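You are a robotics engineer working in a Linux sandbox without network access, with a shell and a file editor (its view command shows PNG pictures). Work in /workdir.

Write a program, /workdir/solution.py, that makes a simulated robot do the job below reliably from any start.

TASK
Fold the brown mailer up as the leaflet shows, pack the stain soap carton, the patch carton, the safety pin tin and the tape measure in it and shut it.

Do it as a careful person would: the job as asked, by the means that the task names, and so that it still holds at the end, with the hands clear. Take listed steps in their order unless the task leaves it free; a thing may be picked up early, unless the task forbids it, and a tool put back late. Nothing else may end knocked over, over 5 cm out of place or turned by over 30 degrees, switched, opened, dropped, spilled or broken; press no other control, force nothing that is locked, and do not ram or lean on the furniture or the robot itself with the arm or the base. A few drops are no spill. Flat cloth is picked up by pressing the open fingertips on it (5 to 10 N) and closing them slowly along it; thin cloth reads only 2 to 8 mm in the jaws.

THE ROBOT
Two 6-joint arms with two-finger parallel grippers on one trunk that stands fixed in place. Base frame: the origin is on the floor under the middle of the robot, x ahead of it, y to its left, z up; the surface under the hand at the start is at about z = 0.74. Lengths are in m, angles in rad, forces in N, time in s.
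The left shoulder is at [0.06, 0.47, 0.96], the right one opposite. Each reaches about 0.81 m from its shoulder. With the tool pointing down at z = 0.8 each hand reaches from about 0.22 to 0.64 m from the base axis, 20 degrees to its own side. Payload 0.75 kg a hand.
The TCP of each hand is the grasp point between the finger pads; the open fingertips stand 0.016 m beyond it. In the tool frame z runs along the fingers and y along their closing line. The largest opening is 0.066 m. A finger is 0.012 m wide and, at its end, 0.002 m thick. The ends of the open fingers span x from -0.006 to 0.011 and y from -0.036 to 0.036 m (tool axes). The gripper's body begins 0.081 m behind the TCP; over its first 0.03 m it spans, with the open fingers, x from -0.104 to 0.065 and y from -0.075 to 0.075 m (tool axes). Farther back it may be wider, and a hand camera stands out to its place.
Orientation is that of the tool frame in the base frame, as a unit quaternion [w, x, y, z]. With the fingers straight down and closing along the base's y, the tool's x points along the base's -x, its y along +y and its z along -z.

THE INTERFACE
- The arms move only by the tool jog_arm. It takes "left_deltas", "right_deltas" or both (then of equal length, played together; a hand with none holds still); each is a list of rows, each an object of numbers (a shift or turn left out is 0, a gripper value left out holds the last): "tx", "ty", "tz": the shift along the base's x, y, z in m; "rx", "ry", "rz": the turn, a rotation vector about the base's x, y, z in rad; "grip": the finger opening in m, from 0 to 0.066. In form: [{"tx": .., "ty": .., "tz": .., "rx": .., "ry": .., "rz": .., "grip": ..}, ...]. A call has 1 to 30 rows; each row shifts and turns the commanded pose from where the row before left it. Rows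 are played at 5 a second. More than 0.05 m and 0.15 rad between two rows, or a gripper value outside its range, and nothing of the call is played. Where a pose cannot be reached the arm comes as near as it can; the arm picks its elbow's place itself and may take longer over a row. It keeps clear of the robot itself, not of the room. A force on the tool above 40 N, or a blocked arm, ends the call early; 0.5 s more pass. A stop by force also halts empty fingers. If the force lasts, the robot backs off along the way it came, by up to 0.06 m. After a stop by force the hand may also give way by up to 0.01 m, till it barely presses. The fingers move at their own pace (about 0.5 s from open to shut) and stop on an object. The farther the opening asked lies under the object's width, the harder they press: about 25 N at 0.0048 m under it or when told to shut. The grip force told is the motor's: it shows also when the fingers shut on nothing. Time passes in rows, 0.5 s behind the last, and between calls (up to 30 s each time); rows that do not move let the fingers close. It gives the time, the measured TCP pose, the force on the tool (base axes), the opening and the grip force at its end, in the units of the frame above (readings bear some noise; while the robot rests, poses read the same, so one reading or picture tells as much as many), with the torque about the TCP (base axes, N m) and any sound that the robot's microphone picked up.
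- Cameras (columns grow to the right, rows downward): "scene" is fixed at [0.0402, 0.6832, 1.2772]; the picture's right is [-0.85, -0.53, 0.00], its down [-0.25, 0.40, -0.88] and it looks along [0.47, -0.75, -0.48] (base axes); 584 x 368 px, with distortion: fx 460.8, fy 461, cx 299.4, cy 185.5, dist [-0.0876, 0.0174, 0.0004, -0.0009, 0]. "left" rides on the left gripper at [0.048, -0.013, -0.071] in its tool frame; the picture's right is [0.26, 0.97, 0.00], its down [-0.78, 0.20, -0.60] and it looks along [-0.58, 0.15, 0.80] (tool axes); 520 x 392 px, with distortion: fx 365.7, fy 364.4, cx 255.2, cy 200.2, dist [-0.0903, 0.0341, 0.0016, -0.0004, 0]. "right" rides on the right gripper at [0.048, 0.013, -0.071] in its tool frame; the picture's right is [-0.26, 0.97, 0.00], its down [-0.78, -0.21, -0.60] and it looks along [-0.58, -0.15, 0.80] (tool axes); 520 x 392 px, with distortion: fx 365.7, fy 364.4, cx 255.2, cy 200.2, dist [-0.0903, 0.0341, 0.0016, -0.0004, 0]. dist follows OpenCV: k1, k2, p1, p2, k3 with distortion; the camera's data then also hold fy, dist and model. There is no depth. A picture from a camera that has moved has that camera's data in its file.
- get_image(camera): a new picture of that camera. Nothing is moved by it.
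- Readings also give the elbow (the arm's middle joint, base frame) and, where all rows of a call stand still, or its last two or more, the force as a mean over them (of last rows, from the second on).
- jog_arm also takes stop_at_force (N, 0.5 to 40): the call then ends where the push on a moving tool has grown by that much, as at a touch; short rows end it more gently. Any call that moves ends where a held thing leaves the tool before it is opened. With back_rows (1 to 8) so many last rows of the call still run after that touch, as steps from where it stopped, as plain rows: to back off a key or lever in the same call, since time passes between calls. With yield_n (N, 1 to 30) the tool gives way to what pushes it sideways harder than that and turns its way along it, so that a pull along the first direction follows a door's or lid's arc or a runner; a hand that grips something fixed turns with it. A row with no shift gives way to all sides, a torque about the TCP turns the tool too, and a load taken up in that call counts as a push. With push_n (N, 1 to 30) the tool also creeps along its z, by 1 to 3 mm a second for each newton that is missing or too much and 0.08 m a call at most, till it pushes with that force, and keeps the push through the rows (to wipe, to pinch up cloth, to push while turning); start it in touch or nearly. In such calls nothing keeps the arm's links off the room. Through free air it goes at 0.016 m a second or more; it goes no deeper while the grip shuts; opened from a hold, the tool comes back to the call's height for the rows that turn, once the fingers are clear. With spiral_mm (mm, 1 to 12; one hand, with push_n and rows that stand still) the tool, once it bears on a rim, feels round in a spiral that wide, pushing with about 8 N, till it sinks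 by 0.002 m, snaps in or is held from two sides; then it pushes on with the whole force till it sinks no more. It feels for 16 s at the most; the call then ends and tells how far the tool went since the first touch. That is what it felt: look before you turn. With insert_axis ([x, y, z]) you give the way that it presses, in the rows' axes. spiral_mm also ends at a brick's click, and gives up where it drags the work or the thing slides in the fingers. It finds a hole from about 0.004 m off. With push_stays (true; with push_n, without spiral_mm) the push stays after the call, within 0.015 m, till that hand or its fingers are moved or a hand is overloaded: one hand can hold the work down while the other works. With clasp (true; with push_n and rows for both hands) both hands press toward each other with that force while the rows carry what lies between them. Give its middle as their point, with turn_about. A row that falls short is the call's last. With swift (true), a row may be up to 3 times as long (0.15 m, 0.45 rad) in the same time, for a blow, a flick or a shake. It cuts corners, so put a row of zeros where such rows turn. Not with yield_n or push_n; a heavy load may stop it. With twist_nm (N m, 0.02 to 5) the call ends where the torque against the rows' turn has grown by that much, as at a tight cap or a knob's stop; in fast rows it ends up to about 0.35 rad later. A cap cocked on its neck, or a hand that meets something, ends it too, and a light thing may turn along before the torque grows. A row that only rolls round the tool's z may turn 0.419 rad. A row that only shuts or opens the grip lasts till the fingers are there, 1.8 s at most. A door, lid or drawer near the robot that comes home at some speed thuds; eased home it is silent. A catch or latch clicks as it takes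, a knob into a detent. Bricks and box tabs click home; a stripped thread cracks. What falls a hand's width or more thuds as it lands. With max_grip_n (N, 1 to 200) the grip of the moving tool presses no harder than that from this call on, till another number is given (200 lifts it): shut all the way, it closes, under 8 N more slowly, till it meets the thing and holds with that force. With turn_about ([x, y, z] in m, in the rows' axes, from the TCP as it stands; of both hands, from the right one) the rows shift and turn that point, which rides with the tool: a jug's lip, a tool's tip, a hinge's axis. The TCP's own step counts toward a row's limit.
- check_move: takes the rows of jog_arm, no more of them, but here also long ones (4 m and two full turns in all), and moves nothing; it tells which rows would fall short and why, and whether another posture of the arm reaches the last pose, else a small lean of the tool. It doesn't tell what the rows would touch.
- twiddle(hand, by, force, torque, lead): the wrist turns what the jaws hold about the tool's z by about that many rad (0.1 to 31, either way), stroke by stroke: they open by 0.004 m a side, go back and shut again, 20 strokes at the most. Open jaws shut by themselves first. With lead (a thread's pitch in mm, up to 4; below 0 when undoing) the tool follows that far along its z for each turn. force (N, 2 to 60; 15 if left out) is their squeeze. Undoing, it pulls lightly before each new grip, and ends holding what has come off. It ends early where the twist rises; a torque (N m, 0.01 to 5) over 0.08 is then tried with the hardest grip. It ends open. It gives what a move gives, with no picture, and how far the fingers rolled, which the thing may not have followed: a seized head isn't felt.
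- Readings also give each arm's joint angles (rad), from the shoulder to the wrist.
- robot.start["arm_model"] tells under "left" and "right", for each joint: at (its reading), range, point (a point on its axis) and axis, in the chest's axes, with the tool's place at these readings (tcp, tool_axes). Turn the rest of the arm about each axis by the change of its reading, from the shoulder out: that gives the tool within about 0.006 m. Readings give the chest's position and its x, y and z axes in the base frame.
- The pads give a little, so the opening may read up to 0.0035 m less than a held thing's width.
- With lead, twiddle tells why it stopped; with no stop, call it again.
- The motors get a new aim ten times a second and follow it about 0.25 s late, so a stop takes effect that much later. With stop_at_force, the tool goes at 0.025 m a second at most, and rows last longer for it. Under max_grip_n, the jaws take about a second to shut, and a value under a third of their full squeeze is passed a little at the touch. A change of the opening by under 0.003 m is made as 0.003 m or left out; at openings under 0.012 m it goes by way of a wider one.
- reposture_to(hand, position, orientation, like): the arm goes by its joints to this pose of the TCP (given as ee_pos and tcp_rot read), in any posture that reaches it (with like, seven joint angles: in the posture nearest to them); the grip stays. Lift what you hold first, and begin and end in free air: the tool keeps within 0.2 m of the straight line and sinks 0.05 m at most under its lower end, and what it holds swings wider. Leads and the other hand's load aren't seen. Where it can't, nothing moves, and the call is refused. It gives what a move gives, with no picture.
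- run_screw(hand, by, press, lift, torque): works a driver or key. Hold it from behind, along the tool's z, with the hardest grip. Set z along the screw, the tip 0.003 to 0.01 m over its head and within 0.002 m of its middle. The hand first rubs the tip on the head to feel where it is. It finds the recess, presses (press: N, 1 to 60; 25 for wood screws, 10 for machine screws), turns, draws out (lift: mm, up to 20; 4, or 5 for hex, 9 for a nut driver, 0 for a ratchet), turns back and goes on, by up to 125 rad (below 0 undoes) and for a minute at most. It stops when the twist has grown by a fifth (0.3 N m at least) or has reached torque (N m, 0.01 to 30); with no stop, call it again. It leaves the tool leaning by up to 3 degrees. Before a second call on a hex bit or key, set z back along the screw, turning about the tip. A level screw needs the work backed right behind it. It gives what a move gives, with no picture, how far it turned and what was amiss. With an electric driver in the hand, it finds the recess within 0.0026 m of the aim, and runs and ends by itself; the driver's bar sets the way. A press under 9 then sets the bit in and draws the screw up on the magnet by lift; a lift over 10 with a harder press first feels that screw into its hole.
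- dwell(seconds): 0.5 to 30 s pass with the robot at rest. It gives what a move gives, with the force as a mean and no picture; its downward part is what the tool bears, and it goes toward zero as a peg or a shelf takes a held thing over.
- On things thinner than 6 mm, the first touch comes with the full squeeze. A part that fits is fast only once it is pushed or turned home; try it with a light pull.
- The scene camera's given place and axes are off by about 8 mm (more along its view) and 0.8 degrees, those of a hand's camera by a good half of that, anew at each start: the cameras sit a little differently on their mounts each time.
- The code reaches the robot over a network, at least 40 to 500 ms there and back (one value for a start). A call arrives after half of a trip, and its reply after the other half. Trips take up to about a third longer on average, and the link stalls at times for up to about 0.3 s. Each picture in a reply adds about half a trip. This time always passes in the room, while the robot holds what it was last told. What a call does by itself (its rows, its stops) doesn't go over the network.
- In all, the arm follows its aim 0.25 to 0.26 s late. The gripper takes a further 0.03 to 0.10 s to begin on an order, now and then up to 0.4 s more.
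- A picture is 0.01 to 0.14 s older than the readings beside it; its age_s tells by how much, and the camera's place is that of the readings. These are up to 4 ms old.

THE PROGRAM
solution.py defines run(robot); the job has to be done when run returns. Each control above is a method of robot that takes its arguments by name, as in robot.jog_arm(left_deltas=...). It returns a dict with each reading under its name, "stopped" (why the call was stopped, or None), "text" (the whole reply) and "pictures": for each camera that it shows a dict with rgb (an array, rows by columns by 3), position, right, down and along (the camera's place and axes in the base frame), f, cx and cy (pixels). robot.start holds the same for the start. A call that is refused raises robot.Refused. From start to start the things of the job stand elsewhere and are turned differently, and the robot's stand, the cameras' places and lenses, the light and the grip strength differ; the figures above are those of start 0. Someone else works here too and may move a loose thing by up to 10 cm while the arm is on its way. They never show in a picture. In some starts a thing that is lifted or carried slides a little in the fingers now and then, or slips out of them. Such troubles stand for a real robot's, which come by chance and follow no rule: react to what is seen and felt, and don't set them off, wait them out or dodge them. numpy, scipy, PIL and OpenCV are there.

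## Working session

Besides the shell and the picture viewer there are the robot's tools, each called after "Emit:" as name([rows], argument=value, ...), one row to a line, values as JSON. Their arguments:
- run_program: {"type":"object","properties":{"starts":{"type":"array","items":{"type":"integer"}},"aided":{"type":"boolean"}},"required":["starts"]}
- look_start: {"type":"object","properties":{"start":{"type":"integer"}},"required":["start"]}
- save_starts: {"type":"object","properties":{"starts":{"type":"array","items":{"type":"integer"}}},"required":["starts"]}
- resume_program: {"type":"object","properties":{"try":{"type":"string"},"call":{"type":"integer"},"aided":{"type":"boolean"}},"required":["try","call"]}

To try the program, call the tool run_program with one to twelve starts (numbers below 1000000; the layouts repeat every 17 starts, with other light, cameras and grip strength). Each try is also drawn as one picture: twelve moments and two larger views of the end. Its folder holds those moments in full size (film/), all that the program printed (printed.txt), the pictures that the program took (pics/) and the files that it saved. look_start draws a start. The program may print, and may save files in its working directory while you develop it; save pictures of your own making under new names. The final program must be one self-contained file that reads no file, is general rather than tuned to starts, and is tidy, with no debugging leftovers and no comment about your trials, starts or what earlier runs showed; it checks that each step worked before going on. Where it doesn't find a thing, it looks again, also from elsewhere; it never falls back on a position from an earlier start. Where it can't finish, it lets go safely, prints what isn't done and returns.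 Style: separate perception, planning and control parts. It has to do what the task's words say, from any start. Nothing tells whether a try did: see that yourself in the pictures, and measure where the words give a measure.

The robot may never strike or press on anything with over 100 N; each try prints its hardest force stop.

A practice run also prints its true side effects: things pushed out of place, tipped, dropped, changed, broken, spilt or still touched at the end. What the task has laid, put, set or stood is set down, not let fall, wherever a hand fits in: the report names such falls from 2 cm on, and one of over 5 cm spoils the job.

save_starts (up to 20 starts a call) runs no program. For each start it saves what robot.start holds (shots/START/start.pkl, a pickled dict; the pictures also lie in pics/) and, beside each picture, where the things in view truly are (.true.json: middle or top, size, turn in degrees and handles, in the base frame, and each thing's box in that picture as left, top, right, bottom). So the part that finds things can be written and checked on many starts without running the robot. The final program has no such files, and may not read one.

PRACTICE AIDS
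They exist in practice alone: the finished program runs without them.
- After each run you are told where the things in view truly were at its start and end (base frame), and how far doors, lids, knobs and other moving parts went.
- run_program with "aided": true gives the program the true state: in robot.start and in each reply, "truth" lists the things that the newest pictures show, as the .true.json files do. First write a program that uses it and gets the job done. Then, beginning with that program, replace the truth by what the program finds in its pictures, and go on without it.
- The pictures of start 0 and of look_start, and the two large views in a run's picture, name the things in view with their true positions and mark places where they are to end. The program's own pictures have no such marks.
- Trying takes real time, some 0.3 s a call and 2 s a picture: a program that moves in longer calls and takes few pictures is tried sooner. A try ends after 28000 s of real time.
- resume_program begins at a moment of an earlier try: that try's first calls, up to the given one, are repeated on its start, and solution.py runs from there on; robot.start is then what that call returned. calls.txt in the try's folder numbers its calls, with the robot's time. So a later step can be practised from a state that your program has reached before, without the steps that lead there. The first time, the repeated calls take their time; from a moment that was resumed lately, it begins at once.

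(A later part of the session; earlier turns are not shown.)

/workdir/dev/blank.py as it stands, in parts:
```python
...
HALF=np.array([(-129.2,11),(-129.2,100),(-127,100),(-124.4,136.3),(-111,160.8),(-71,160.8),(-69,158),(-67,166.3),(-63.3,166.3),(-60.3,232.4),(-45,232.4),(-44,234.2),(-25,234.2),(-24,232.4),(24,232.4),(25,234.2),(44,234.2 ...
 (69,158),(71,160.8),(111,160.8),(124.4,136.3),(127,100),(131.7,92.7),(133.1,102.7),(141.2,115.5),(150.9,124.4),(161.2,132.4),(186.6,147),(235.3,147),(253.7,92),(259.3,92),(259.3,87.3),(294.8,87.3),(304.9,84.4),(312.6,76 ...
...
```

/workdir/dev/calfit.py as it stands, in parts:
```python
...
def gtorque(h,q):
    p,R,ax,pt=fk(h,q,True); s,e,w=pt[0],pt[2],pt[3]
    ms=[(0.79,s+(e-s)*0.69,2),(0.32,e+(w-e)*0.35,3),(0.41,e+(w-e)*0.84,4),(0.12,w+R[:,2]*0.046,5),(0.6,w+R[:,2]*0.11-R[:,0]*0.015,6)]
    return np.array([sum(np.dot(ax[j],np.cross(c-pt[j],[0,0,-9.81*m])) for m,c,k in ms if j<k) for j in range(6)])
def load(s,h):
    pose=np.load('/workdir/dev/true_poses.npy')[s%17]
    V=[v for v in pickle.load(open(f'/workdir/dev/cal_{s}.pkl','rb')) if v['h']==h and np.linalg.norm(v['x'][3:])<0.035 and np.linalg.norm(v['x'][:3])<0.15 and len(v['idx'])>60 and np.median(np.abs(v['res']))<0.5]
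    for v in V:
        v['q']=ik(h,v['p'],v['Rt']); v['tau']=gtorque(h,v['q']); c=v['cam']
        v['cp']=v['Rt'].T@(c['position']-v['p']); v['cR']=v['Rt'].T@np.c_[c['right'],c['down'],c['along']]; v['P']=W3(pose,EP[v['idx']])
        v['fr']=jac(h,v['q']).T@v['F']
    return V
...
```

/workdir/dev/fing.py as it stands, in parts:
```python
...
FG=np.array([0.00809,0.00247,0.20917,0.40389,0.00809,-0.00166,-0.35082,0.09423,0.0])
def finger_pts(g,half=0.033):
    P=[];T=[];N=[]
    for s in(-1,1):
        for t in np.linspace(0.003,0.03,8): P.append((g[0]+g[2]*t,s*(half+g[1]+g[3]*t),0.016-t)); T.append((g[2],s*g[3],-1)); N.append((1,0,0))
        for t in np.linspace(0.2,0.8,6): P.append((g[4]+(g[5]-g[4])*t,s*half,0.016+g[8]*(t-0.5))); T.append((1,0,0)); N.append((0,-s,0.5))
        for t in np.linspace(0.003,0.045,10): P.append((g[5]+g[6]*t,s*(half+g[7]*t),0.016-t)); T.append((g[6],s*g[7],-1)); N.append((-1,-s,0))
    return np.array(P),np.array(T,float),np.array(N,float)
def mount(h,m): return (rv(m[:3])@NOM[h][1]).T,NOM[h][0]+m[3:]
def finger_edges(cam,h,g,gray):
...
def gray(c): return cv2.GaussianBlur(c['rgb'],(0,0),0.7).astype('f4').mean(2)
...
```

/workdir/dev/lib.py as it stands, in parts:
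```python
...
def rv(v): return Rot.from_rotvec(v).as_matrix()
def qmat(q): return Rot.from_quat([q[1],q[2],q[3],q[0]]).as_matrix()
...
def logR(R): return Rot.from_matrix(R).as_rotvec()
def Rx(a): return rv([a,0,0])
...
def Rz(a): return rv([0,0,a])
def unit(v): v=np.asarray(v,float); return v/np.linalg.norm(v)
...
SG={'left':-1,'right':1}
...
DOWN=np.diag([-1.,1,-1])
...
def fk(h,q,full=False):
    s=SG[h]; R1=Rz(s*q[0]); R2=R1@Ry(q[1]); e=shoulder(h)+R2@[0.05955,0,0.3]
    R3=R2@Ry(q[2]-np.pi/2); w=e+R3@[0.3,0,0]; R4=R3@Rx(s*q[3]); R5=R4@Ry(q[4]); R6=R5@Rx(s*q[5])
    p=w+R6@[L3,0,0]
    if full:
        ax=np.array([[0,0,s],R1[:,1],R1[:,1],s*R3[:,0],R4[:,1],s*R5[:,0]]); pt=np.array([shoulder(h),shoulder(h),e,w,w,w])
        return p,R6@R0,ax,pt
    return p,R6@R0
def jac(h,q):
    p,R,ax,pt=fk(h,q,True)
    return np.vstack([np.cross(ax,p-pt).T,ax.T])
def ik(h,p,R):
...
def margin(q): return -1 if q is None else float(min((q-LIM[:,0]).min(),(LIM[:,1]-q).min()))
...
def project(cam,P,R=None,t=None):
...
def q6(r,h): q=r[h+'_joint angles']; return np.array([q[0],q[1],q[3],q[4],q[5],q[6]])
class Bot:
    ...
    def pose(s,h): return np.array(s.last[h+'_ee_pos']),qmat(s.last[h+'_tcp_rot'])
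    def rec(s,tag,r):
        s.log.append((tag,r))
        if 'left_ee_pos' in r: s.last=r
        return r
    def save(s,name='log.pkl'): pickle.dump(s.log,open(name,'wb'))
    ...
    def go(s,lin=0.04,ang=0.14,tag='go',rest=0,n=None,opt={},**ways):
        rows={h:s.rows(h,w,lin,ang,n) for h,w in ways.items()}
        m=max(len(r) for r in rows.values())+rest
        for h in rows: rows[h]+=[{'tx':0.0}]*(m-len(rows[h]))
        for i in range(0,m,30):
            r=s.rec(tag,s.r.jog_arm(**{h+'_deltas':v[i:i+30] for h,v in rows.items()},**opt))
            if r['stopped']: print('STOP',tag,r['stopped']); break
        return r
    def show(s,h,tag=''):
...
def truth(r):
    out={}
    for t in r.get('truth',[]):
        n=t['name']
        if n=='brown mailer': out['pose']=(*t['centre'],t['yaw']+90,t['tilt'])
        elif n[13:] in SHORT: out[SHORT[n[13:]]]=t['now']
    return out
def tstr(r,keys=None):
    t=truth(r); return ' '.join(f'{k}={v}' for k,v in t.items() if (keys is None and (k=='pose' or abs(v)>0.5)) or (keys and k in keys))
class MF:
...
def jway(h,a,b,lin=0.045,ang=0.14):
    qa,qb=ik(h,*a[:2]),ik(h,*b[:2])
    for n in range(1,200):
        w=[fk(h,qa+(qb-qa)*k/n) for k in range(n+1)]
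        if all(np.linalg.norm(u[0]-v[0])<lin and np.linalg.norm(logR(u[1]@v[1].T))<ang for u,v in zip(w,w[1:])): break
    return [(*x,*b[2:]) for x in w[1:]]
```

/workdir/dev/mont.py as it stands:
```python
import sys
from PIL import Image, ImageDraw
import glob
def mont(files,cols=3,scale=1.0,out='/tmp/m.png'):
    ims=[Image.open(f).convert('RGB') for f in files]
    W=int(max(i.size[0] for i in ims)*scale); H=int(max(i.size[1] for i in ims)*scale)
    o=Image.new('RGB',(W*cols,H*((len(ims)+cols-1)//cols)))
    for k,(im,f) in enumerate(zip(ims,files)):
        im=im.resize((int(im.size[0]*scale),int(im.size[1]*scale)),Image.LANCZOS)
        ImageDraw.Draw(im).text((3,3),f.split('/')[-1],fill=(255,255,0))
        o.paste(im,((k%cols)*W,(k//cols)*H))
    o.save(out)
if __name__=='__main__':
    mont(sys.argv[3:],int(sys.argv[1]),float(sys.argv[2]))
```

```bash
cd /workdir
sed -i 's/^FG=np.array(.*/FG=np.array([0.00809,0.00247,0.20917,0.40389,0.00809,-0.00166,-0.35082,0.09423,0.0])/' dev/fing.py
cat > dev/calfit3.py <<'EOF'
import sys; sys.path.insert(0,'/workdir/dev')
from calfit import *
from fing import *
G=dict(off=[3*D]*6,mr=[0.4*D]*3,mt=[0.004]*3,flex=np.array([0,1,1,3,3,3])*D,fric=[1*D]*6,bt=[0.008]*3,br=[1*D]*3,len=[0.005]*3,tt=[0.005]*3)
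def toolpose(h,q,X,tau=0,fr=0):
    g=lambda k,n=6:X.get(k,np.zeros(n))
    p,R,ax,pt=fk(h,q+g('off')+g('flex')*tau+g('fric')*fr,True); l=g('len',3); p=p+l[0]*unit(pt[2]-pt[1])+l[1]*unit(pt[3]-pt[2])+l[2]*R[:,2]
    B=rv(g('br',3)); return pt[0]+B@(p-pt[0])+g('bt',3)+R@g('tt',3),B@R
def campose(v,X):
    p,R=toolpose(v['h'],v['q'],X,v['tau'],np.tanh(v['fr']/[1,1,1,.1,.1,.05])); Rm,tm=mount(v['h'],np.r_[X['mr'],X['mt']])
    return Rm@R.T,p+R@tm
def prep(s,h,run):
    V=load(s,h); cp=np.mean([v['cp'] for v in V],0); cR=Rot.from_matrix([v['cR'] for v in V]).mean().as_matrix()
    for v in V:
        c=v['cam']; R=Rot.from_matrix(np.c_[c['right'],c['down'],c['along']]).as_matrix()@cR.T; v['q']=ik(h,c['position']-R@cp,R)
    log=pickle.load(open(f'/workdir/runs/{run}/log.pkl','rb')); cams=[r['pictures'][h] for t,r in log if t=='cal' and h in r['pictures']]
    return V,finger_edges(cams[0],h,FG,np.percentile([gray(c) for c in cams],70,axis=0).astype('f4'))
def fit(V,f,keys,wf=2):
    sig=np.concatenate([G[k] for k in keys]); cut=np.cumsum([len(G[k]) for k in keys])[:-1]; FP=finger_pts(FG)[0]
    un=lambda x:dict(zip(keys,np.split(x*sig,cut)))
    def fun(x):
        X=un(x); r=[((project(v['cam'],v['P'],*campose(v,X))-v['e'])*v['n']).sum(1) for v in V]
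        return np.r_[np.concatenate(r),wf*((project(f['cam'],FP,*mount(f['h'],np.r_[X['mr'],X['mt']]))-f['e'])*f['n']).sum(1)[f['ok']],x*2]
    o=least_squares(fun,np.zeros(len(sig)),loss='soft_l1',f_scale=0.5); return un(o.x),o
def fmt(X): return ' '.join(f"{k} {np.round(v*(1e3 if k in('mt','bt','len','tt') else 1/D),2)}" for k,v in X.items())
if __name__=='__main__':
    run,s=sys.argv[1],int(sys.argv[2]); out={}
    tl=pickle.load(open('runs/003_start0/log.pkl','rb'))
    for h in SG:
        V,f=prep(s,h,run); print(h)
        for ex,wf in ((['bt'],0),(['bt'],2),(['bt','br'],2),(['bt','flex'],2),(['bt','tt'],2),(['bt','br','flex','fric'],2),(['bt','br','flex'],2)):
            X,o=fit(V,f,['off','mr','mt']+ex,wf); print('  med %.2f cost %.0f'%(np.median(np.abs(o.fun)),o.cost),fmt(X))
            if s==0:
                r=tl[7 if h=='left' else 23][1]; q=ik(h,np.array(r[h+'_ee_pos']),qmat(r[h+'_tcp_rot'])); p,R=toolpose(h,q,X,gtorque(h,q))
                print('     touch z',[round((p+R@[x,0 if h=='left' else -0.033,0.016])[2]*1e3-740,1) for x in(-0.0016,0.008)],r[h+'_wrist_force'])
        out[h]=X
    pickle.dump(out,open(f'dev/X_{s}.pkl','wb'))
EOF
python3 dev/calfit3.py 004_start0 0
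```

```text
left
  med 0.42 cost 433 off [ 0.66  0.09  0.04 -2.82 -0.87  2.1 ] mr [ 0.1   0.25 -0.01] mt [-4.6   0.4  -1.95] bt [-3.78 -2.65 -1.25]
     touch z [np.float64(2.9), np.float64(2.7)] [-4.1, 6.8, 10.1]
  med 0.44 cost 451 off [ 0.62  0.12  0.   -2.82 -0.84  2.22] mr [0.06 0.31 0.05] mt [-4.64 -0.06 -2.92] bt [-4.11 -3.16 -1.63]
     touch z [np.float64(2.3), np.float64(2.1)] [-4.1, 6.8, 10.1]
  med 0.46 cost 405 off [ 0.56  0.81 -0.14 -2.7  -0.84  2.17] mr [-0.02  0.29  0.01] mt [-4.61 -0.21 -2.96] bt [-5.69 -3.02 -2.28] br [-0.28 -0.69 -0.05]
     touch z [np.float64(1.5), np.float64(1.3)] [-4.1, 6.8, 10.1]
  med 0.43 cost 430 off [ 0.61  0.56 -0.64 -2.94 -0.84  2.18] mr [0.05 0.29 0.05] mt [-4.59 -0.09 -2.97] bt [-5.02 -2.49 -1.45] flex [ 0.   -0.03  0.12 -0.42 -0.06 -0.16]
     touch z [np.float64(2.1), np.float64(1.9)] [-4.1, 6.8, 10.1]
  med 0.42 cost 434 off [ 0.66  0.09  0.04 -2.82 -0.87  2.18] mr [0.1  0.25 0.06] mt [-4.51 -0.02 -3.1 ] bt [-3.79 -2.65 -1.26] tt [-0.07  0.47  1.14]
     touch z [np.float64(1.7), np.float64(1.5)] [-4.1, 6.8, 10.1]
  med 0.41 cost 384 off [ 0.57  0.58 -0.28 -2.76 -0.81  2.16] mr [-0.03  0.28  0.02] mt [-4.58 -0.21 -3.04] bt [-5.66 -2.9  -2.25] br [ 0.06 -0.46 -0.05] flex [ 0.   -0.02  0.02 -0.37 -0.12  0.91] fric [-0.02 -0.01 -0.01  0.03  0.03  0.03]
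     touch z [np.float64(1.5), np.float64(1.3)] [-4.1, 6.8, 10.1]
  med 0.43 cost 392 off [ 0.59  0.51 -0.38 -2.81 -0.8   2.17] mr [-0.01  0.24  0.02] mt [-4.54 -0.2  -3.  ] bt [-5.65 -2.72 -2.1 ] br [ 0.09 -0.41 -0.05] flex [ 0.   -0.01  0.03 -0.49 -0.12  1.19]
     touch z [np.float64(1.4), np.float64(1.2)] [-4.1, 6.8, 10.1]
right
  med 0.49 cost 558 off [ 0.08 -0.26 -0.01 -0.42  2.75  0.18] mr [ 0.34 -0.23 -0.  ] mt [ 2.43  1.93 -7.33] bt [ 9.15  1.97 -2.18]
     touch z [np.float64(2.9), np.float64(2.8)] [-1.0, -3.6, 4.4]
  med 0.51 cost 601 off [ 0.04 -0.31  0.07 -0.43  2.75  0.27] mr [ 0.45 -0.37 -0.09] mt [ 3.52  2.58 -7.47] bt [ 9.16  2.62 -2.84]
     touch z [np.float64(2.3), np.float64(2.3)] [-1.0, -3.6, 4.4]
  med 0.52 cost 532 off [ 0.07  0.3  -0.09 -0.37  2.65  0.27] mr [ 0.46 -0.37 -0.07] mt [ 3.58  2.67 -7.62] bt [ 7.62  2.25 -2.61] br [ 0.06 -0.53  0.01]
     touch z [np.float64(2.5), np.float64(2.4)] [-1.0, -3.6, 4.4]
  med 0.44 cost 494 off [ 0.11 -1.62  0.4  -0.37  2.63  0.33] mr [ 0.45 -0.31 -0.03] mt [ 3.55  2.76 -7.87] bt [10.86  2.69 -5.58] flex [-0.    0.09  0.09  0.31 -0.19 -2.45]
     touch z [np.float64(2.8), np.float64(2.7)] [-1.0, -3.6, 4.4]
  med 0.48 cost 560 off [ 0.08 -0.26 -0.01 -0.42  2.75  0.27] mr [ 0.34 -0.23 -0.09] mt [ 3.55  2.58 -8.14] bt [ 9.15  1.98 -2.19] tt [-1.1  -0.72  0.79]
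     touch z [np.float64(1.8), np.float64(1.7)] [-1.0, -3.6, 4.4]
  med 0.43 cost 442 off [ 0.09 -1.38  0.61 -0.32  2.7   0.26] mr [ 0.52 -0.37  0.03] mt [ 3.59  2.95 -7.82] bt [ 9.84  3.11 -5.45] br [-0.24 -0.11  0.01] flex [ 0.    0.07 -0.05 -0.07 -0.26 -1.65] fric [-0.06  0.01 -0.    0.05  0.02  0.03]
     touch z [np.float64(2.5), np.float64(2.4)] [-1.0, -3.6, 4.4]
  med 0.44 cost 465 off [ 0.1  -1.47  0.44 -0.32  2.65  0.3 ] mr [ 0.48 -0.32 -0.01] mt [ 3.57  2.83 -7.93] bt [10.4   3.26 -5.16] br [-0.17 -0.12  0.01] flex [-0.    0.08  0.05  0.23 -0.23 -2.28]
     touch z [np.float64(3.1), np.float64(2.9)] [-1.0, -3.6, 4.4]
```

```bash
cd /workdir; python3 - <<'EOF'
s=open('dev/lib.py').read()
s=s.replace("""        s.log.append((tag,r))
""","""        r=dict(r); r['cmd']=dict(s.cmd); s.log.append((tag,r))
""")
s=s.replace("if r['stopped']: print('STOP',tag,r['stopped']); break","if r['stopped']:\n                print('STOP',tag,r['stopped']); s.cmd={h:s.pose(h) for h in SG}; break")
open('dev/lib.py','w').write(s)
EOF
cat > solution.py <<'EOF'
import sys; sys.path.insert(0,'/workdir/dev')
from lib import *
def run(robot):
    b=Bot(robot); rng=np.random.default_rng(2)
    def okp(h,w):
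        p,R=w[:2]; body=p-0.1*R[:,2]
        return p[2]>0.82 and 0.27<p[0]<0.5 and body[2]>0.9 and body[0]>0.29 and -SG[h]*p[1]>(0.15 if h=='left' else 0.1) and abs(p[1])<0.45
    b.go(left=jway('left',b.cmd['left'],((0.35,0.25,0.95),DOWN)),right=jway('right',b.cmd['right'],((0.35,-0.25,0.95),DOWN)))
    for i in range(130):
        ways={}
        for h in SG:
            q=ik(h,*b.cmd[h])
            while True:
                q2=q+rng.normal(size=6)*np.array([0.2,0.15,0.2,0.4,0.3,0.5])*(1 if i%3==0 else 0.25)
                if margin(q2)<0.2 or q2[4]<0.4 or abs(q2[3])>1.5 or q2[2]<0.6 or not okp(h,fk(h,q2)): continue
                w=jway(h,b.cmd[h],fk(h,q2),0.02,0.07)
                if all(okp(h,x) for x in w): break
            ways[h]=w
        b.go(tag='mv',**ways)
        if i%10==0: b.rec('dwell',robot.dwell(seconds=3.0))
    b.save()
EOF
```

```text
(no output)
```

Emit:
run_program(starts=[0])

```text
start 0: the program ran to its end; ended at 331 s after 144 calls; force stops 0; side effects: none; picture: runs/005_start0/film.png
truly, at the start (base frame, m): brown mailer middle [0.346, -0.151, 0.741], turned -104.0 degrees; stain soap carton middle [0.353, 0.232, 0.757], turned 0.0 degrees; brown mailer inside top [0.35, -0.152, 0.743], turned -104.0 degrees; patch carton middle [0.475, 0.148, 0.756], turned 0.0 degrees; safety pin tin middle [0.353, 0.148, 0.757], turned -90.0 degrees; tape measure middle [0.477, 0.232, 0.756], turned 0.0 degrees; brown mailer front wall middle [0.251, -0.127, 0.741], turned to 0.0 degrees (shut 90.0, open 0.0); brown mailer left outer wall middle [0.379, -0.02, 0.741], turned to 0.0 degrees (shut 90.0, open 0.0); brown mailer back wall middle [0.441, -0.174, 0.741], turned to -0.0 degrees (shut 90.0, open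 0.0); brown mailer left front ear middle [0.283, -0.002, 0.741], turned to -0.0 degrees (shut 90.0, open 0.0); brown mailer left wall top middle [0.387, 0.014, 0.741], turned to 0.0 degrees (shut 90.0, open 0.0); brown mailer left back ear middle [0.471, -0.048, 0.741], turned to 0.0 degrees (shut 90.0, open 0.0); brown mailer left inner wall middle [0.395, 0.047, 0.741], turned to 0.0 degrees (shut 90.0, open 0.0); brown mailer right outer wall middle [0.314, -0.282, 0.741], turned to 0.0 degrees (shut 90.0, open 0.0); brown mailer right back ear middle [0.409, -0.3, 0.741], turned to 0.0 degrees (shut 90.0, open 0.0); brown mailer right wall top middle [0.305, -0.316, 0.741], turned to 0.0 degrees (shut 90.0, open 0.0)
truly, at the end (base frame, m): brown mailer middle [0.346, -0.151, 0.741], turned -104.0 degrees; stain soap carton middle [0.353, 0.232, 0.757], turned 0.0 degrees; brown mailer inside top [0.35, -0.152, 0.743], turned -104.0 degrees; patch carton middle [0.475, 0.148, 0.756], turned 0.0 degrees; safety pin tin middle [0.353, 0.148, 0.757], turned -90.0 degrees; tape measure middle [0.477, 0.232, 0.756], turned 0.0 degrees
truly, parts that move: brown mailer front wall turns from 90 (shut) to 0 (open) degrees: 0 at the start, 0 to 0 on the way, 0 at the end; brown mailer left outer wall turns from 90 (shut) to 0 (open) degrees: 0 at the start, 0 to 0 on the way, 0 at the end; brown mailer back wall turns from 90 (shut) to 0 (open) degrees: -0 at the start, -0 to -0 on the way, -0 at the end; brown mailer left front ear turns from 90 (shut) to 0 (open) degrees: -0 at the start, -0 to -0 on the way, -0 at the end; brown mailer left wall top turns from 90 (shut) to 0 (open) degrees: 0 at the start, 0 to 0 on the way, 0 at the end; brown mailer left back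 ear turns from 90 (shut) to 0 (open) degrees: 0 at the start, 0 to 0 on the way, 0 at the end; brown mailer left inner wall turns from 90 (shut) to 0 (open) degrees: 0 at the start, 0 to 0 on the way, 0 at the end; brown mailer right outer wall turns from 90 (shut) to 0 (open) degrees: 0 at the start, 0 to 0 on the way, 0 at the end
```

```bash
cd /workdir; cat > dev/ident.py <<'EOF'
import sys; sys.path.insert(0,'/workdir/dev')
from calfit import *
log=pickle.load(open(f'runs/{sys.argv[1]}/log.pkl','rb'))
img=np.full((600,1800,3),255,'u1')
for row,h in enumerate(SG):
    L=[(t,r) for t,r in log[1:] if t in('mv','dwell')]
    Q=np.array([q6(r,h) for t,r in L]); C=np.array([ik(h,*r['cmd'][h]) for t,r in L]); E=C-Q
    T=np.array([jac(h,q).T@np.r_[r[h+'_wrist_force'],r[h+'_moment']] for q,(t,r) in zip(Q,L)]); Gt=np.array([gtorque(h,q) for q in Q])
    dq=np.vstack([np.zeros(6),np.diff(Q,axis=0)]); dw=np.array([t=='dwell' for t,r in L])
    for j in range(6):
        A=np.c_[T[:,j],Gt[:,j],np.ones(len(Q))]; c=np.linalg.lstsq(A,E[:,j],rcond=None)[0]
        m=(np.abs(dq[:,j])>0.02)&~dw; sg=np.sign(dq[m,j]); B=np.c_[sg,Gt[m,j],np.ones(m.sum()),sg*np.abs(Gt[m,j]),dq[m,j]]; d=np.linalg.lstsq(B,E[m,j],rcond=None)[0]
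        print(h,j,'1/kp,g,0',c,'kp %.1f'%(-1/c[0]),'res %.4f'%np.std(A@c-E[:,j]),'| fric,g,0,fric*g,dq',d,'res %.4f'%np.std(B@d-E[m,j]),'dwell %.4f'%np.mean(np.abs(dq[dw,j])),'G %.2f'%Gt[:,j].mean())
        for x,y,w in zip(dq[:,j],E[:,j],dw): cv2.circle(img,(int(j*300+150+np.clip(x*500,-145,145)),int(row*300+150-y*2500)),2,(0,0,255) if w else (0,0,0),-1)
        cv2.line(img,(j*300,row*300+150),(j*300+290,row*300+150),(200,200,200)); cv2.line(img,(j*300+150,row*300),(j*300+150,row*300+290),(200,200,200))
cv2.imwrite('/tmp/m.png',img)
EOF
python3 dev/ident.py 005_start0
```

```text
left 0 1/kp,g,0 [-0.0004  0.      0.0021] kp 2346.2 res 0.0116 | fric,g,0,fric*g,dq [0.0028 0.     0.0029 0.     0.0217] res 0.0110 dwell 0.0006 G 0.00
left 1 1/kp,g,0 [-0.0041  0.0088 -0.0592] kp 245.9 res 0.0216 | fric,g,0,fric*g,dq [-0.0034  0.0104 -0.0683  0.0028 -0.0505] res 0.0209 dwell 0.0010 G 4.51
left 2 1/kp,g,0 [-0.0055 -0.0343  0.1308] kp 182.3 res 0.0364 | fric,g,0,fric*g,dq [-0.033  -0.0356  0.1377  0.0144 -0.0488] res 0.0360 dwell 0.0017 G 3.01
left 3 1/kp,g,0 [-0.0332 -0.0188  0.0073] kp 30.1 res 0.0411 | fric,g,0,fric*g,dq [ 0.0022 -0.0321  0.0064 -0.0267  0.0422] res 0.0402 dwell 0.0008 G 0.03
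left 4 1/kp,g,0 [-0.002  -0.0309 -0.0069] kp 501.6 res 0.0123 | fric,g,0,fric*g,dq [ 0.0008 -0.0319 -0.0066  0.0035 -0.0063] res 0.0126 dwell 0.0020 G 0.22
left 5 1/kp,g,0 [-0.0372 -0.4843 -0.0042] kp 26.9 res 0.0357 | fric,g,0,fric*g,dq [-0.0009 -0.5618 -0.0038  0.0674  0.02  ] res 0.0345 dwell 0.0005 G 0.00
right 0 1/kp,g,0 [-0.0014  0.     -0.0094] kp 714.3 res 0.0084 | fric,g,0,fric*g,dq [ 0.006  -0.     -0.0096  0.     -0.0025] res 0.0070 dwell 0.0010 G 0.00
right 1 1/kp,g,0 [-0.0118  0.0006 -0.0102] kp 84.6 res 0.0248 | fric,g,0,fric*g,dq [-0.0036  0.0011 -0.014   0.0013  0.0167] res 0.0257 dwell 0.0011 G 5.10
right 2 1/kp,g,0 [-0.0057  0.0128 -0.0082] kp 175.3 res 0.0258 | fric,g,0,fric*g,dq [-0.0289  0.0112 -0.      0.0107  0.02  ] res 0.0251 dwell 0.0021 G 2.85
right 3 1/kp,g,0 [-0.001   0.0047  0.0166] kp 1021.7 res 0.0144 | fric,g,0,fric*g,dq [0.0005 0.0115 0.0189 0.0039 0.0112] res 0.0141 dwell 0.0018 G -0.28
right 4 1/kp,g,0 [-0.0031 -0.011  -0.0073] kp 319.9 res 0.0169 | fric,g,0,fric*g,dq [ 0.0007 -0.0103 -0.0084  0.0068  0.0009] res 0.0167 dwell 0.0014 G -0.04
right 5 1/kp,g,0 [-0.0552  0.0421 -0.0312] kp 18.1 res 0.0175 | fric,g,0,fric*g,dq [ 0.0087  0.0563 -0.0318 -0.055  -0.0034] res 0.0170 dwell 0.0008 G -0.01
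```

View /tmp/m.png

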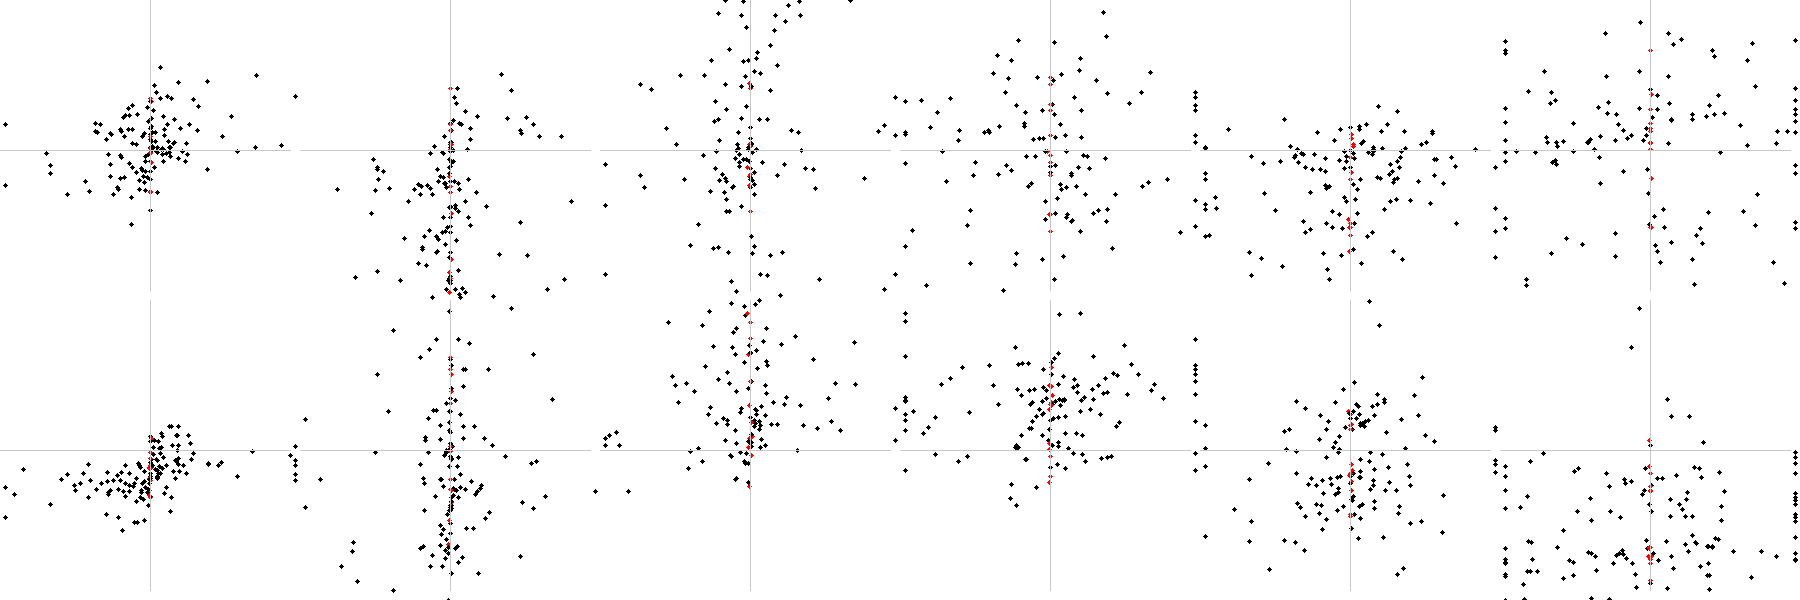

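```bash
cd /workdir; python3 - <<'EOF'
import sys; sys.path.insert(0,'/workdir/dev')
from lib import *
log=pickle.load(open('runs/005_start0/log.pkl','rb'))
h='left'
for t,r in log[1:34]:
    p,R=np.array(r[h+'_ee_pos']),qmat(r[h+'_tcp_rot']); c=r['cmd'][h]
    print(t[:2],r['time'],np.round((p-c[0])*1e3,1),np.round(logR(R@c[1].T)/D,1),r[h+'_wrist_force'],np.round(ik(h,*c)-q6(r,h),3),[l for l in r['text'].split('\n') if ':' not in l[:45] ])
print(set(k for t,r in log for k in r))
EOF
```

```text
go 2.3 [-3.2  1.2 -1.3] [ 0.3  0.6 -0.1] [3.6, -2.8, -0.5] [-0.002  0.001 -0.006 -0.002 -0.008  0.001] ["left joints allow a turn about the tool's z of: [3.665, -2.269]", "right joints allow a turn about the tool's z of: [2.269, -3.665]"]
mv 7.1 [-0.4  0.4 -4.6] [ 0.4  1.7 -1. ] [0.3, 0.0, -1.9] [ 0.001  0.    -0.012 -0.007  0.009  0.024] ["left joints allow a turn about the tool's z of: [4.189, -1.745]", "right joints allow a turn about the tool's z of: [2.443, -3.491]"]
dw 10.9 [-1.1  0.7 -2.8] [ 0.7  1.5 -0.8] [0.9, 1.4, -1.7] [-0.001  0.    -0.011 -0.001  0.002  0.022] []
mv 12.1 [ 1.1 -3.7 -0.3] [-0.   0.4 -1.5] [3.1, -3.9, -0.2] [-0.009  0.001  0.    -0.001  0.01   0.014] ["left joints allow a turn about the tool's z of: [4.189, -1.92]", "right joints allow a turn about the tool's z of: [2.443, -3.491]"]
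mv 13.9 [-1.  -1.3  3. ] [-0.9  0.4 -1. ] [-0.3, -1.2, 1.7] [-0.003  0.019 -0.    -0.01   0.012  0.023] ["left joints allow a turn about the tool's z of: [3.84, -2.094]", "right joints allow a turn about the tool's z of: [2.443, -3.491]"]
mv 17.8 [-0.9 -2.6 -0. ] [ 0.7  1.4 -1.4] [-3.0, 2.5, -0.1] [-0.009  0.008 -0.015  0.004  0.01   0.025] ["left joints allow a turn about the tool's z of: [4.887, -1.222]", "right joints allow a turn about the tool's z of: [1.745, -4.189]"]
mv 19.4 [-0.6 -0.5  4.9] [ 0.4 -0.1 -1. ] [-0.1, 0.1, 1.0] [-0.005  0.015 -0.007  0.01   0.008  0.014] ["left joints allow a turn about the tool's z of: [4.712, -1.222]", "right joints allow a turn about the tool's z of: [1.92, -4.189]"]
mv 21.0 [-1.  -1.6  1.6] [ 0.8  1.1 -1. ] [-2.3, 0.6, 0.4] [-0.007  0.01  -0.011  0.007  0.007  0.025] ["left joints allow a turn about the tool's z of: [4.887, -1.047]", "right joints allow a turn about the tool's z of: [1.92, -4.014]"]
mv 25.0 [0.8 2.3 6.1] [ 0.  -0.9 -0.9] [-0.6, 0.2, 2.1] [-0.002  0.024 -0.008  0.016 -0.001  0.005] ["left joints allow a turn about the tool's z of: [4.712, -1.222]", "right joints allow a turn about the tool's z of: [1.571, -4.363]"]
mv 26.4 [-0.2  1.1  0.6] [-0.   0.  -0.5] [2.8, -1.5, -1.9] [-0.001  0.005 -0.005  0.004  0.003  0.006] ["left joints allow a turn about the tool's z of: [4.712, -1.222]", "right joints allow a turn about the tool's z of: [1.571, -4.538]"]
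mv 28.0 [-3.   1.6  5.7] [ 0.5  0.1 -1.8] [-3.1, 1.9, 0.7] [-0.016  0.021 -0.015  0.019 -0.008  0.014] ["left joints allow a turn about the tool's z of: [4.887, -1.047]", "right joints allow a turn about the tool's z of: [1.571, -4.363]"]
mv 30.6 [-0.5  1.2  6.6] [-0.4 -1.  -0.3] [0.5, -0.1, 1.9] [-0.001  0.03  -0.016  0.005  0.    -0.001] ["left joints allow a turn about the tool's z of: [4.538, -1.571]", "right joints allow a turn about the tool's z of: [1.047, -4.887]"]
mv 32.2 [-3.   4.1  3.6] [-0.1 -0.4 -0.4] [-2.4, 2.0, 1.1] [-0.001  0.025 -0.025  0.006  0.008  0.   ] ["left joints allow a turn about the tool's z of: [4.363, -1.571]", "right joints allow a turn about the tool's z of: [0.873, -5.061]"]
dw 36.0 [-2.8  3.7  3.7] [-0.1 -0.4 -0.5] [-1.8, 2.0, 0.3] [-0.001  0.025 -0.025  0.006  0.006  0.   ] []
mv 37.6 [-3.9  5.5 -1.2] [ 0.9  1.1 -0.5] [0.6, -0.4, -2.2] [ 0.001 -0.001 -0.017  0.005 -0.005  0.01 ] ["left joints allow a turn about the tool's z of: [4.538, -1.396]", "right joints allow a turn about the tool's z of: [0.873, -5.236]"]
mv 42.0 [-1.3  5.5 -2.6] [ 1.4  0.4 -0.1] [-1.6, 3.3, 0.5] [ 0.002  0.004 -0.022  0.006 -0.001  0.007] ["left joints allow a turn about the tool's z of: [5.236, -0.698]", "right joints allow a turn about the tool's z of: [0.698, -5.236]"]
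mv 43.6 [-1.1 -1.5  1.6] [ 0.5  0.3 -1.1] [-0.1, 0.0, 1.6] [-0.006  0.009 -0.01   0.007  0.007  0.012] ["left joints allow a turn about the tool's z of: [5.236, -0.698]", "right joints allow a turn about the tool's z of: [0.873, -5.236]"]
mv 45.2 [-0.6 -1.6  2.5] [ 0.5 -0.1 -1.3] [0.2, -0.5, 0.7] [-0.006  0.01  -0.014  0.014  0.007  0.006] ["left joints allow a turn about the tool's z of: [5.236, -0.873]", "right joints allow a turn about the tool's z of: [0.698, -5.236]"]
mv 49.9 [-0.6 -0.4 -2.1] [ 1.3  0.3 -1.4] [3.5, -2.1, -2.1] [-0.013 -0.008 -0.009  0.018  0.     0.003] ["left joints allow a turn about the tool's z of: [5.061, -0.873]", "right joints allow a turn about the tool's z of: [0.175, -5.934]"]
mv 51.5 [-4.5  1.7  0.3] [ 1.3  1.3 -0.9] [-2.3, 1.6, -0.6] [-0.009  0.002 -0.02   0.008 -0.008  0.014] ["left joints allow a turn about the tool's z of: [5.061, -0.873]", "right joints allow a turn about the tool's z of: [0.175, -5.934]"]
mv 53.1 [-3.   4.   1.4] [ 0.7  0.4 -0.3] [-2.1, 3.4, 0.6] [-0.     0.012 -0.022  0.008  0.     0.003] ["left joints allow a turn about the tool's z of: [4.887, -1.047]", "right joints allow a turn about the tool's z of: [0.175, -5.76]"]
mv 55.9 [ 0.8  2.  -3.3] [ 1.3  1.2 -0.5] [3.5, -2.8, -1.2] [ 0.003 -0.008 -0.011  0.009  0.003  0.016] ["left joints allow a turn about the tool's z of: [5.236, -0.698]", "right joints allow a turn about the tool's z of: [0.873, -5.236]"]
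mv 57.5 [ 0.8  1.7 -4.2] [ 1.6  1.3 -0.4] [2.4, -1.8, -0.8] [ 0.003 -0.011 -0.012  0.011  0.003  0.015] ["left joints allow a turn about the tool's z of: [5.411, -0.524]", "right joints allow a turn about the tool's z of: [0.873, -5.236]"]
mv 58.9 [ 0.6  1.4 -4.1] [ 2.2  0.9 -0.4] [1.3, -0.5, -2.2] [ 0.001 -0.014 -0.015  0.018 -0.003  0.009] ["left joints allow a turn about the tool's z of: [5.411, -0.524]", "right joints allow a turn about the tool's z of: [0.873, -5.061]"]
dw 62.7 [ 0.5  1.1 -3.6] [ 2.1  0.9 -0.4] [1.5, -0.3, -1.9] [ 0.001 -0.014 -0.014  0.018 -0.003  0.009] []
mv 66.3 [ 1.   0.2 -2.2] [ 0.6  0.6 -0.6] [2.3, -3.7, -1.3] [ 0.002 -0.004 -0.006  0.004  0.008  0.011] ["left joints allow a turn about the tool's z of: [4.363, -1.571]", "right joints allow a turn about the tool's z of: [1.222, -4.887]"]
mv 67.8 [ 0.8  0.2 -4.9] [ 0.9  1.5 -1. ] [0.8, 0.7, -3.0] [ 0.001 -0.001 -0.015 -0.003  0.015  0.02 ] ["left joints allow a turn about the tool's z of: [4.189, -1.745]", "right joints allow a turn about the tool's z of: [1.222, -4.712]"]
mv 69.5 [-1.4  2.5  1.4] [ 0.5  0.8 -0.8] [-1.8, 2.2, 0.1] [-0.     0.011 -0.013  0.003  0.004  0.022] ["left joints allow a turn about the tool's z of: [4.189, -1.745]", "right joints allow a turn about the tool's z of: [1.047, -4.887]"]
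mv 74.2 [-2.8  2.9  1.5] [ 0.5 -0.3 -0. ] [-2.9, 1.9, -0.6] [-0.001  0.013 -0.012  0.006 -0.002 -0.005] ["left joints allow a turn about the tool's z of: [3.84, -2.094]", "right joints allow a turn about the tool's z of: [1.571, -4.538]"]
mv 75.8 [-4.9  1.9  0.9] [0.2 0.3 0.2] [-3.1, 1.5, -0.4] [-0.003  0.013 -0.017 -0.002 -0.002 -0.004] ["left joints allow a turn about the tool's z of: [3.665, -2.443]", "right joints allow a turn about the tool's z of: [1.396, -4.538]"]
mv 77.0 [1.7 0.8 1.8] [-0.8  0.2  0.2] [1.8, -1.1, 0.1] [ 0.009  0.003  0.002 -0.008 -0.001  0.012] ["left joints allow a turn about the tool's z of: [3.665, -2.269]", "right joints allow a turn about the tool's z of: [1.396, -4.538]"]
mv 80.0 [-1.8 -2.8 -5.5] [ 0.1  1.5 -0.2] [0.5, -0.6, -1.2] [-0.002 -0.016  0.002 -0.013 -0.007  0.003] ["left joints allow a turn about the tool's z of: [3.491, -2.443]", "right joints allow a turn about the tool's z of: [1.047, -4.887]"]
mv 81.4 [-0.7  1.9 -6.9] [0.5 1.5 0.4] [-0.3, -0.7, -2.5] [ 0.008 -0.014 -0.007 -0.009 -0.008  0.004] ["left joints allow a turn about the tool's z of: [3.491, -2.618]", "right joints allow a turn about the tool's z of: [1.047, -4.887]"]
{'pictures', "left joints allow a turn about the tool's z of", 'right_opening', 'left_grasp_force', 'left_elbow', 'right_wrist_force', 'left_wrist_force', 'left_ee_pos', 'left_tcp_rot', 'text', 'right_ee_pos', 'left_moment', 'right_moment', 'chest position', 'left_opening', 'left_joint angles', 'stopped', 'cmd', 'right_mean force', 'chest axes', 'right_tcp_rot', 'right_joint angles', 'right_elbow', 'arm_model', 'time', 'left_mean force', 'right_grasp_force', "right joints allow a turn about the tool's z of"}
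```

```bash
cd /workdir; cat > solution.py <<'EOF'
import sys; sys.path.insert(0,'/workdir/dev')
from lib import *
def run(robot):
    b=Bot(robot); h='left'; A=((0.35,0.25,0.95),DOWN)
    def rep(tag):
        p,R=b.pose(h); c=b.cmd[h]; r=b.last
        print(tag,np.round((p-c[0])*1e3,1),np.round(logR(R@c[1].T)/D,1),np.round(ik(h,*c)-q6(r,h),3),np.round(jac(h,q6(r,h)).T@np.r_[r[h+'_wrist_force'],r[h+'_moment']],2))
    b.go(left=[A]); rep('A')
    for name,B in(('z',((0.35,0.25,1.0),DOWN)),('y',((0.35,0.3,0.95),DOWN)),('rot',((0.35,0.25,0.95),Rx(0.3)@Rz(0.4)@DOWN))):
        for i in range(5):
            b.go(left=[B])
            if i in(0,4): rep(name+' B')
            b.go(left=[A]); rep(name+' A')
    for i in range(12):
        b.go(left=[((0.35,0.25,0.95+0.001*(i+1)),DOWN)]); rep('step')
    b.save()
EOF
```

```text
(no output)
```

Emit:
run_program(starts=[0], aided=true)

```text
start 0: the program ran to its end; ended at 55 s after 43 calls; force stops 0; side effects: none; picture: runs/006_start0/film.png
truly, at the start (base frame, m): brown mailer middle [0.346, -0.151, 0.741], turned -104.0 degrees; stain soap carton middle [0.353, 0.232, 0.757], turned 0.0 degrees; brown mailer inside top [0.35, -0.152, 0.743], turned -104.0 degrees; patch carton middle [0.475, 0.148, 0.756], turned 0.0 degrees; safety pin tin middle [0.353, 0.148, 0.757], turned -90.0 degrees; tape measure middle [0.477, 0.232, 0.756], turned 0.0 degrees; brown mailer front wall middle [0.251, -0.127, 0.741], turned to 0.0 degrees (shut 90.0, open 0.0); brown mailer left outer wall middle [0.379, -0.02, 0.741], turned to 0.0 degrees (shut 90.0, open 0.0); brown mailer back wall middle [0.441, -0.174, 0.741], turned to -0.0 degrees (shut 90.0, open 0.0); brown mailer left front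 ear middle [0.283, -0.002, 0.741], turned to -0.0 degrees (shut 90.0, open 0.0); brown mailer left wall top middle [0.387, 0.014, 0.741], turned to 0.0 degrees (shut 90.0, open 0.0); brown mailer left back ear middle [0.471, -0.048, 0.741], turned to 0.0 degrees (shut 90.0, open 0.0); brown mailer left inner wall middle [0.395, 0.047, 0.741], turned to 0.0 degrees (shut 90.0, open 0.0); brown mailer right outer wall middle [0.314, -0.282, 0.741], turned to 0.0 degrees (shut 90.0, open 0.0); brown mailer right back ear middle [0.409, -0.3, 0.741], turned to 0.0 degrees (shut 90.0, open 0.0); brown mailer right wall top middle [0.305, -0.316, 0.741], turned to 0.0 degrees (shut 90.0, open 0.0)
truly, at the end (base frame, m): brown mailer middle [0.346, -0.151, 0.741], turned -104.0 degrees; stain soap carton middle [0.353, 0.232, 0.757], turned 0.0 degrees; brown mailer inside top [0.35, -0.152, 0.743], turned -104.0 degrees; patch carton middle [0.475, 0.148, 0.756], turned 0.0 degrees; safety pin tin middle [0.353, 0.148, 0.757], turned -90.0 degrees; tape measure middle [0.477, 0.232, 0.756], turned 0.0 degrees; goods board middle [0.415, 0.19, 0.744], turned -90.0 degrees; brown mailer front wall middle [0.251, -0.127, 0.741], turned to 0.0 degrees (shut 90.0, open 0.0); brown mailer left outer wall middle [0.379, -0.02, 0.741], turned to 0.0 degrees (shut 90.0, open 0.0); brown mailer back wall middle [0.441, -0.174, 0.741], turned to -0.0 degrees (shut 90.0, open 0.0); brown mailer left front ear middle [0.283, -0.002, 0.741], turned to -0.0 degrees (shut 90.0, open 0.0); brown mailer left wall top middle [0.387, 0.014, 0.741], turned to 0.0 degrees (shut 90.0, open 0.0); brown mailer left back ear middle [0.471, -0.048, 0.741], turned to 0.0 degrees (shut 90.0,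 open 0.0); brown mailer left inner wall middle [0.395, 0.047, 0.741], turned to 0.0 degrees (shut 90.0, open 0.0); brown mailer right outer wall middle [0.314, -0.282, 0.741], turned to 0.0 degrees (shut 90.0, open 0.0); brown mailer right back ear middle [0.409, -0.3, 0.741], turned to 0.0 degrees (shut 90.0, open 0.0)
truly, parts that move: brown mailer front wall turns from 90 (shut) to 0 (open) degrees: 0 at the start, 0 to 0 on the way, 0 at the end; brown mailer left outer wall turns from 90 (shut) to 0 (open) degrees: 0 at the start, 0 to 0 on the way, 0 at the end; brown mailer back wall turns from 90 (shut) to 0 (open) degrees: -0 at the start, -0 to -0 on the way, -0 at the end; brown mailer left front ear turns from 90 (shut) to 0 (open) degrees: -0 at the start, -0 to -0 on the way, -0 at the end; brown mailer left wall top turns from 90 (shut) to 0 (open) degrees: 0 at the start, 0 to 0 on the way, 0 at the end; brown mailer left back ear turns from 90 (shut) to 0 (open) degrees: 0 at the start, 0 to 0 on the way, 0 at the end; brown mailer left inner wall turns from 90 (shut) to 0 (open) degrees: 0 at the start, 0 to 0 on the way, 0 at the end; brown mailer right outer wall turns from 90 (shut) to 0 (open) degrees: 0 at the start, 0 to 0 on the way, 0 at the end
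.05]
y B [-0.5  0.9  0.5] [-0.2  0.3  0.1] [ 0.005  0.002  0.001 -0.007 -0.006  0.006] [ 0.22  0.01 -0.92  0.11 -0.58  0.03]
y A [-3.8  4.8  1.4] [-0.3  0.1  0. ] [ 0.008  0.02  -0.022 -0.007  0.003  0.012] [-0.12  0.17  0.77 -0.08  0.4  -0.02]
rot B [-2.6  4.2  0.9] [-0.4 -0.2 -0.3] [ 0.005  0.02  -0.024 -0.001  0.012  0.009] [-0.04  0.3   1.32  0.16  0.7  -0.03]
rot A [-1.9  0.  -2.2] [ 0.1  0.2 -0.1] [-0.004 -0.001 -0.008 -0.     0.003 -0.   ] [ 0.38  0.02 -1.23  0.22 -0.84  0.05]
rot A [-2.  -0.7 -1.6] [0.2 0.2 0. ] [-0.005 -0.002 -0.005 -0.    -0.001 -0.004] [ 0.12 -0.31 -1.29  0.02 -0.65  0.03]
rot A [-1.2  0.  -1.3] [0.3 0.2 0.1] [-0.004 -0.002 -0.001  0.003 -0.002 -0.005] [ 0.15  0.17 -0.98  0.07 -0.69  0.04]
rot A [-1.9  0.7 -1.1] [0.5 0.2 0. ] [-0.004 -0.001 -0.005  0.005 -0.004 -0.005] [ 0.3  -0.27 -1.62  0.17 -0.89  0.01]
rot B [-2.8  3.9  1.3] [-0.2 -0.  -0.4] [ 0.003  0.019 -0.022 -0.     0.008  0.009] [-0.43  0.14  0.91 -0.11  0.51 -0.04]
rot A [-2.1  0.6 -1.5] [ 0.2  0.5 -0.1] [-0.    -0.002 -0.003 -0.003 -0.006  0.001] [-0.19  0.11 -1.02 -0.1  -0.68  0.01]
step [-2.   0.4 -2.3] [-0.1  0.2  0. ] [-0.     0.002 -0.01  -0.003  0.006  0.001] [-0.07  0.17 -0.69 -0.07 -0.57  0.  ]
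step [-1.9  0.6 -2.8] [-0.1  0.1  0. ] [-0.     0.001 -0.012 -0.003  0.01   0.001] [ 0.44  0.43 -0.73  0.22 -0.74 -0.01]
step [-2.2  0.9 -3.7] [0.  0.2 0. ] [-0.     0.002 -0.014 -0.003  0.011  0.001] [-0.1   0.39 -0.71 -0.06 -0.72  0.03]
step [-3.8  1.9 -4.6] [0.2 0.6 0. ] [-0.     0.001 -0.016 -0.003  0.004  0.001] [-0.15  0.29 -0.24 -0.05 -0.36  0.05]
step [-3.8  1.9 -5.4] [0.2 0.6 0. ] [-0.    -0.    -0.019 -0.003  0.007  0.001] [ 0.5   0.75  0.18  0.27 -0.27  0.03]
step [-4.4  2.3 -5.5] [0.3 0.7 0. ] [-0.    -0.    -0.021 -0.003  0.005  0.001] [ 0.1   0.62  0.23  0.04 -0.22 -0.01]
step [-4.5  2.6 -5.4] [0.5 0.8 0. ] [-0.     0.001 -0.02  -0.003  0.003  0.001] [ 0.25  0.49  0.04  0.16 -0.27  0.03]
step [-4.4  2.5 -6.2] [0.3 0.8 0. ] [-0.    -0.    -0.022 -0.003  0.006  0.001] [0.32 0.91 0.95 0.11 0.13 0.  ]
step [-4.5  2.5 -6.2] [0.3 0.8 0. ] [-0.    -0.001 -0.022 -0.003  0.006  0.003] [0.46 0.77 0.7  0.22 0.01 0.01]
step [-4.4  2.5 -6.9] [0.2 0.8 0. ] [-0.    -0.001 -0.022 -0.003  0.009  0.003] [ 0.31  0.76  0.1   0.16 -0.38  0.02]
step [-4.5  2.6 -7.1] [0.3 0.8 0. ] [-0.    -0.002 -0.023 -0.005  0.009  0.003] [ 0.02  0.88  0.44  0.03 -0.24  0.04]
step [-4.4  2.5 -6.8] [0.3 0.8 0. ] [-0.    -0.001 -0.022 -0.005  0.007  0.003] [ 0.08  0.7   0.55  0.12 -0.05  0.07]
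```

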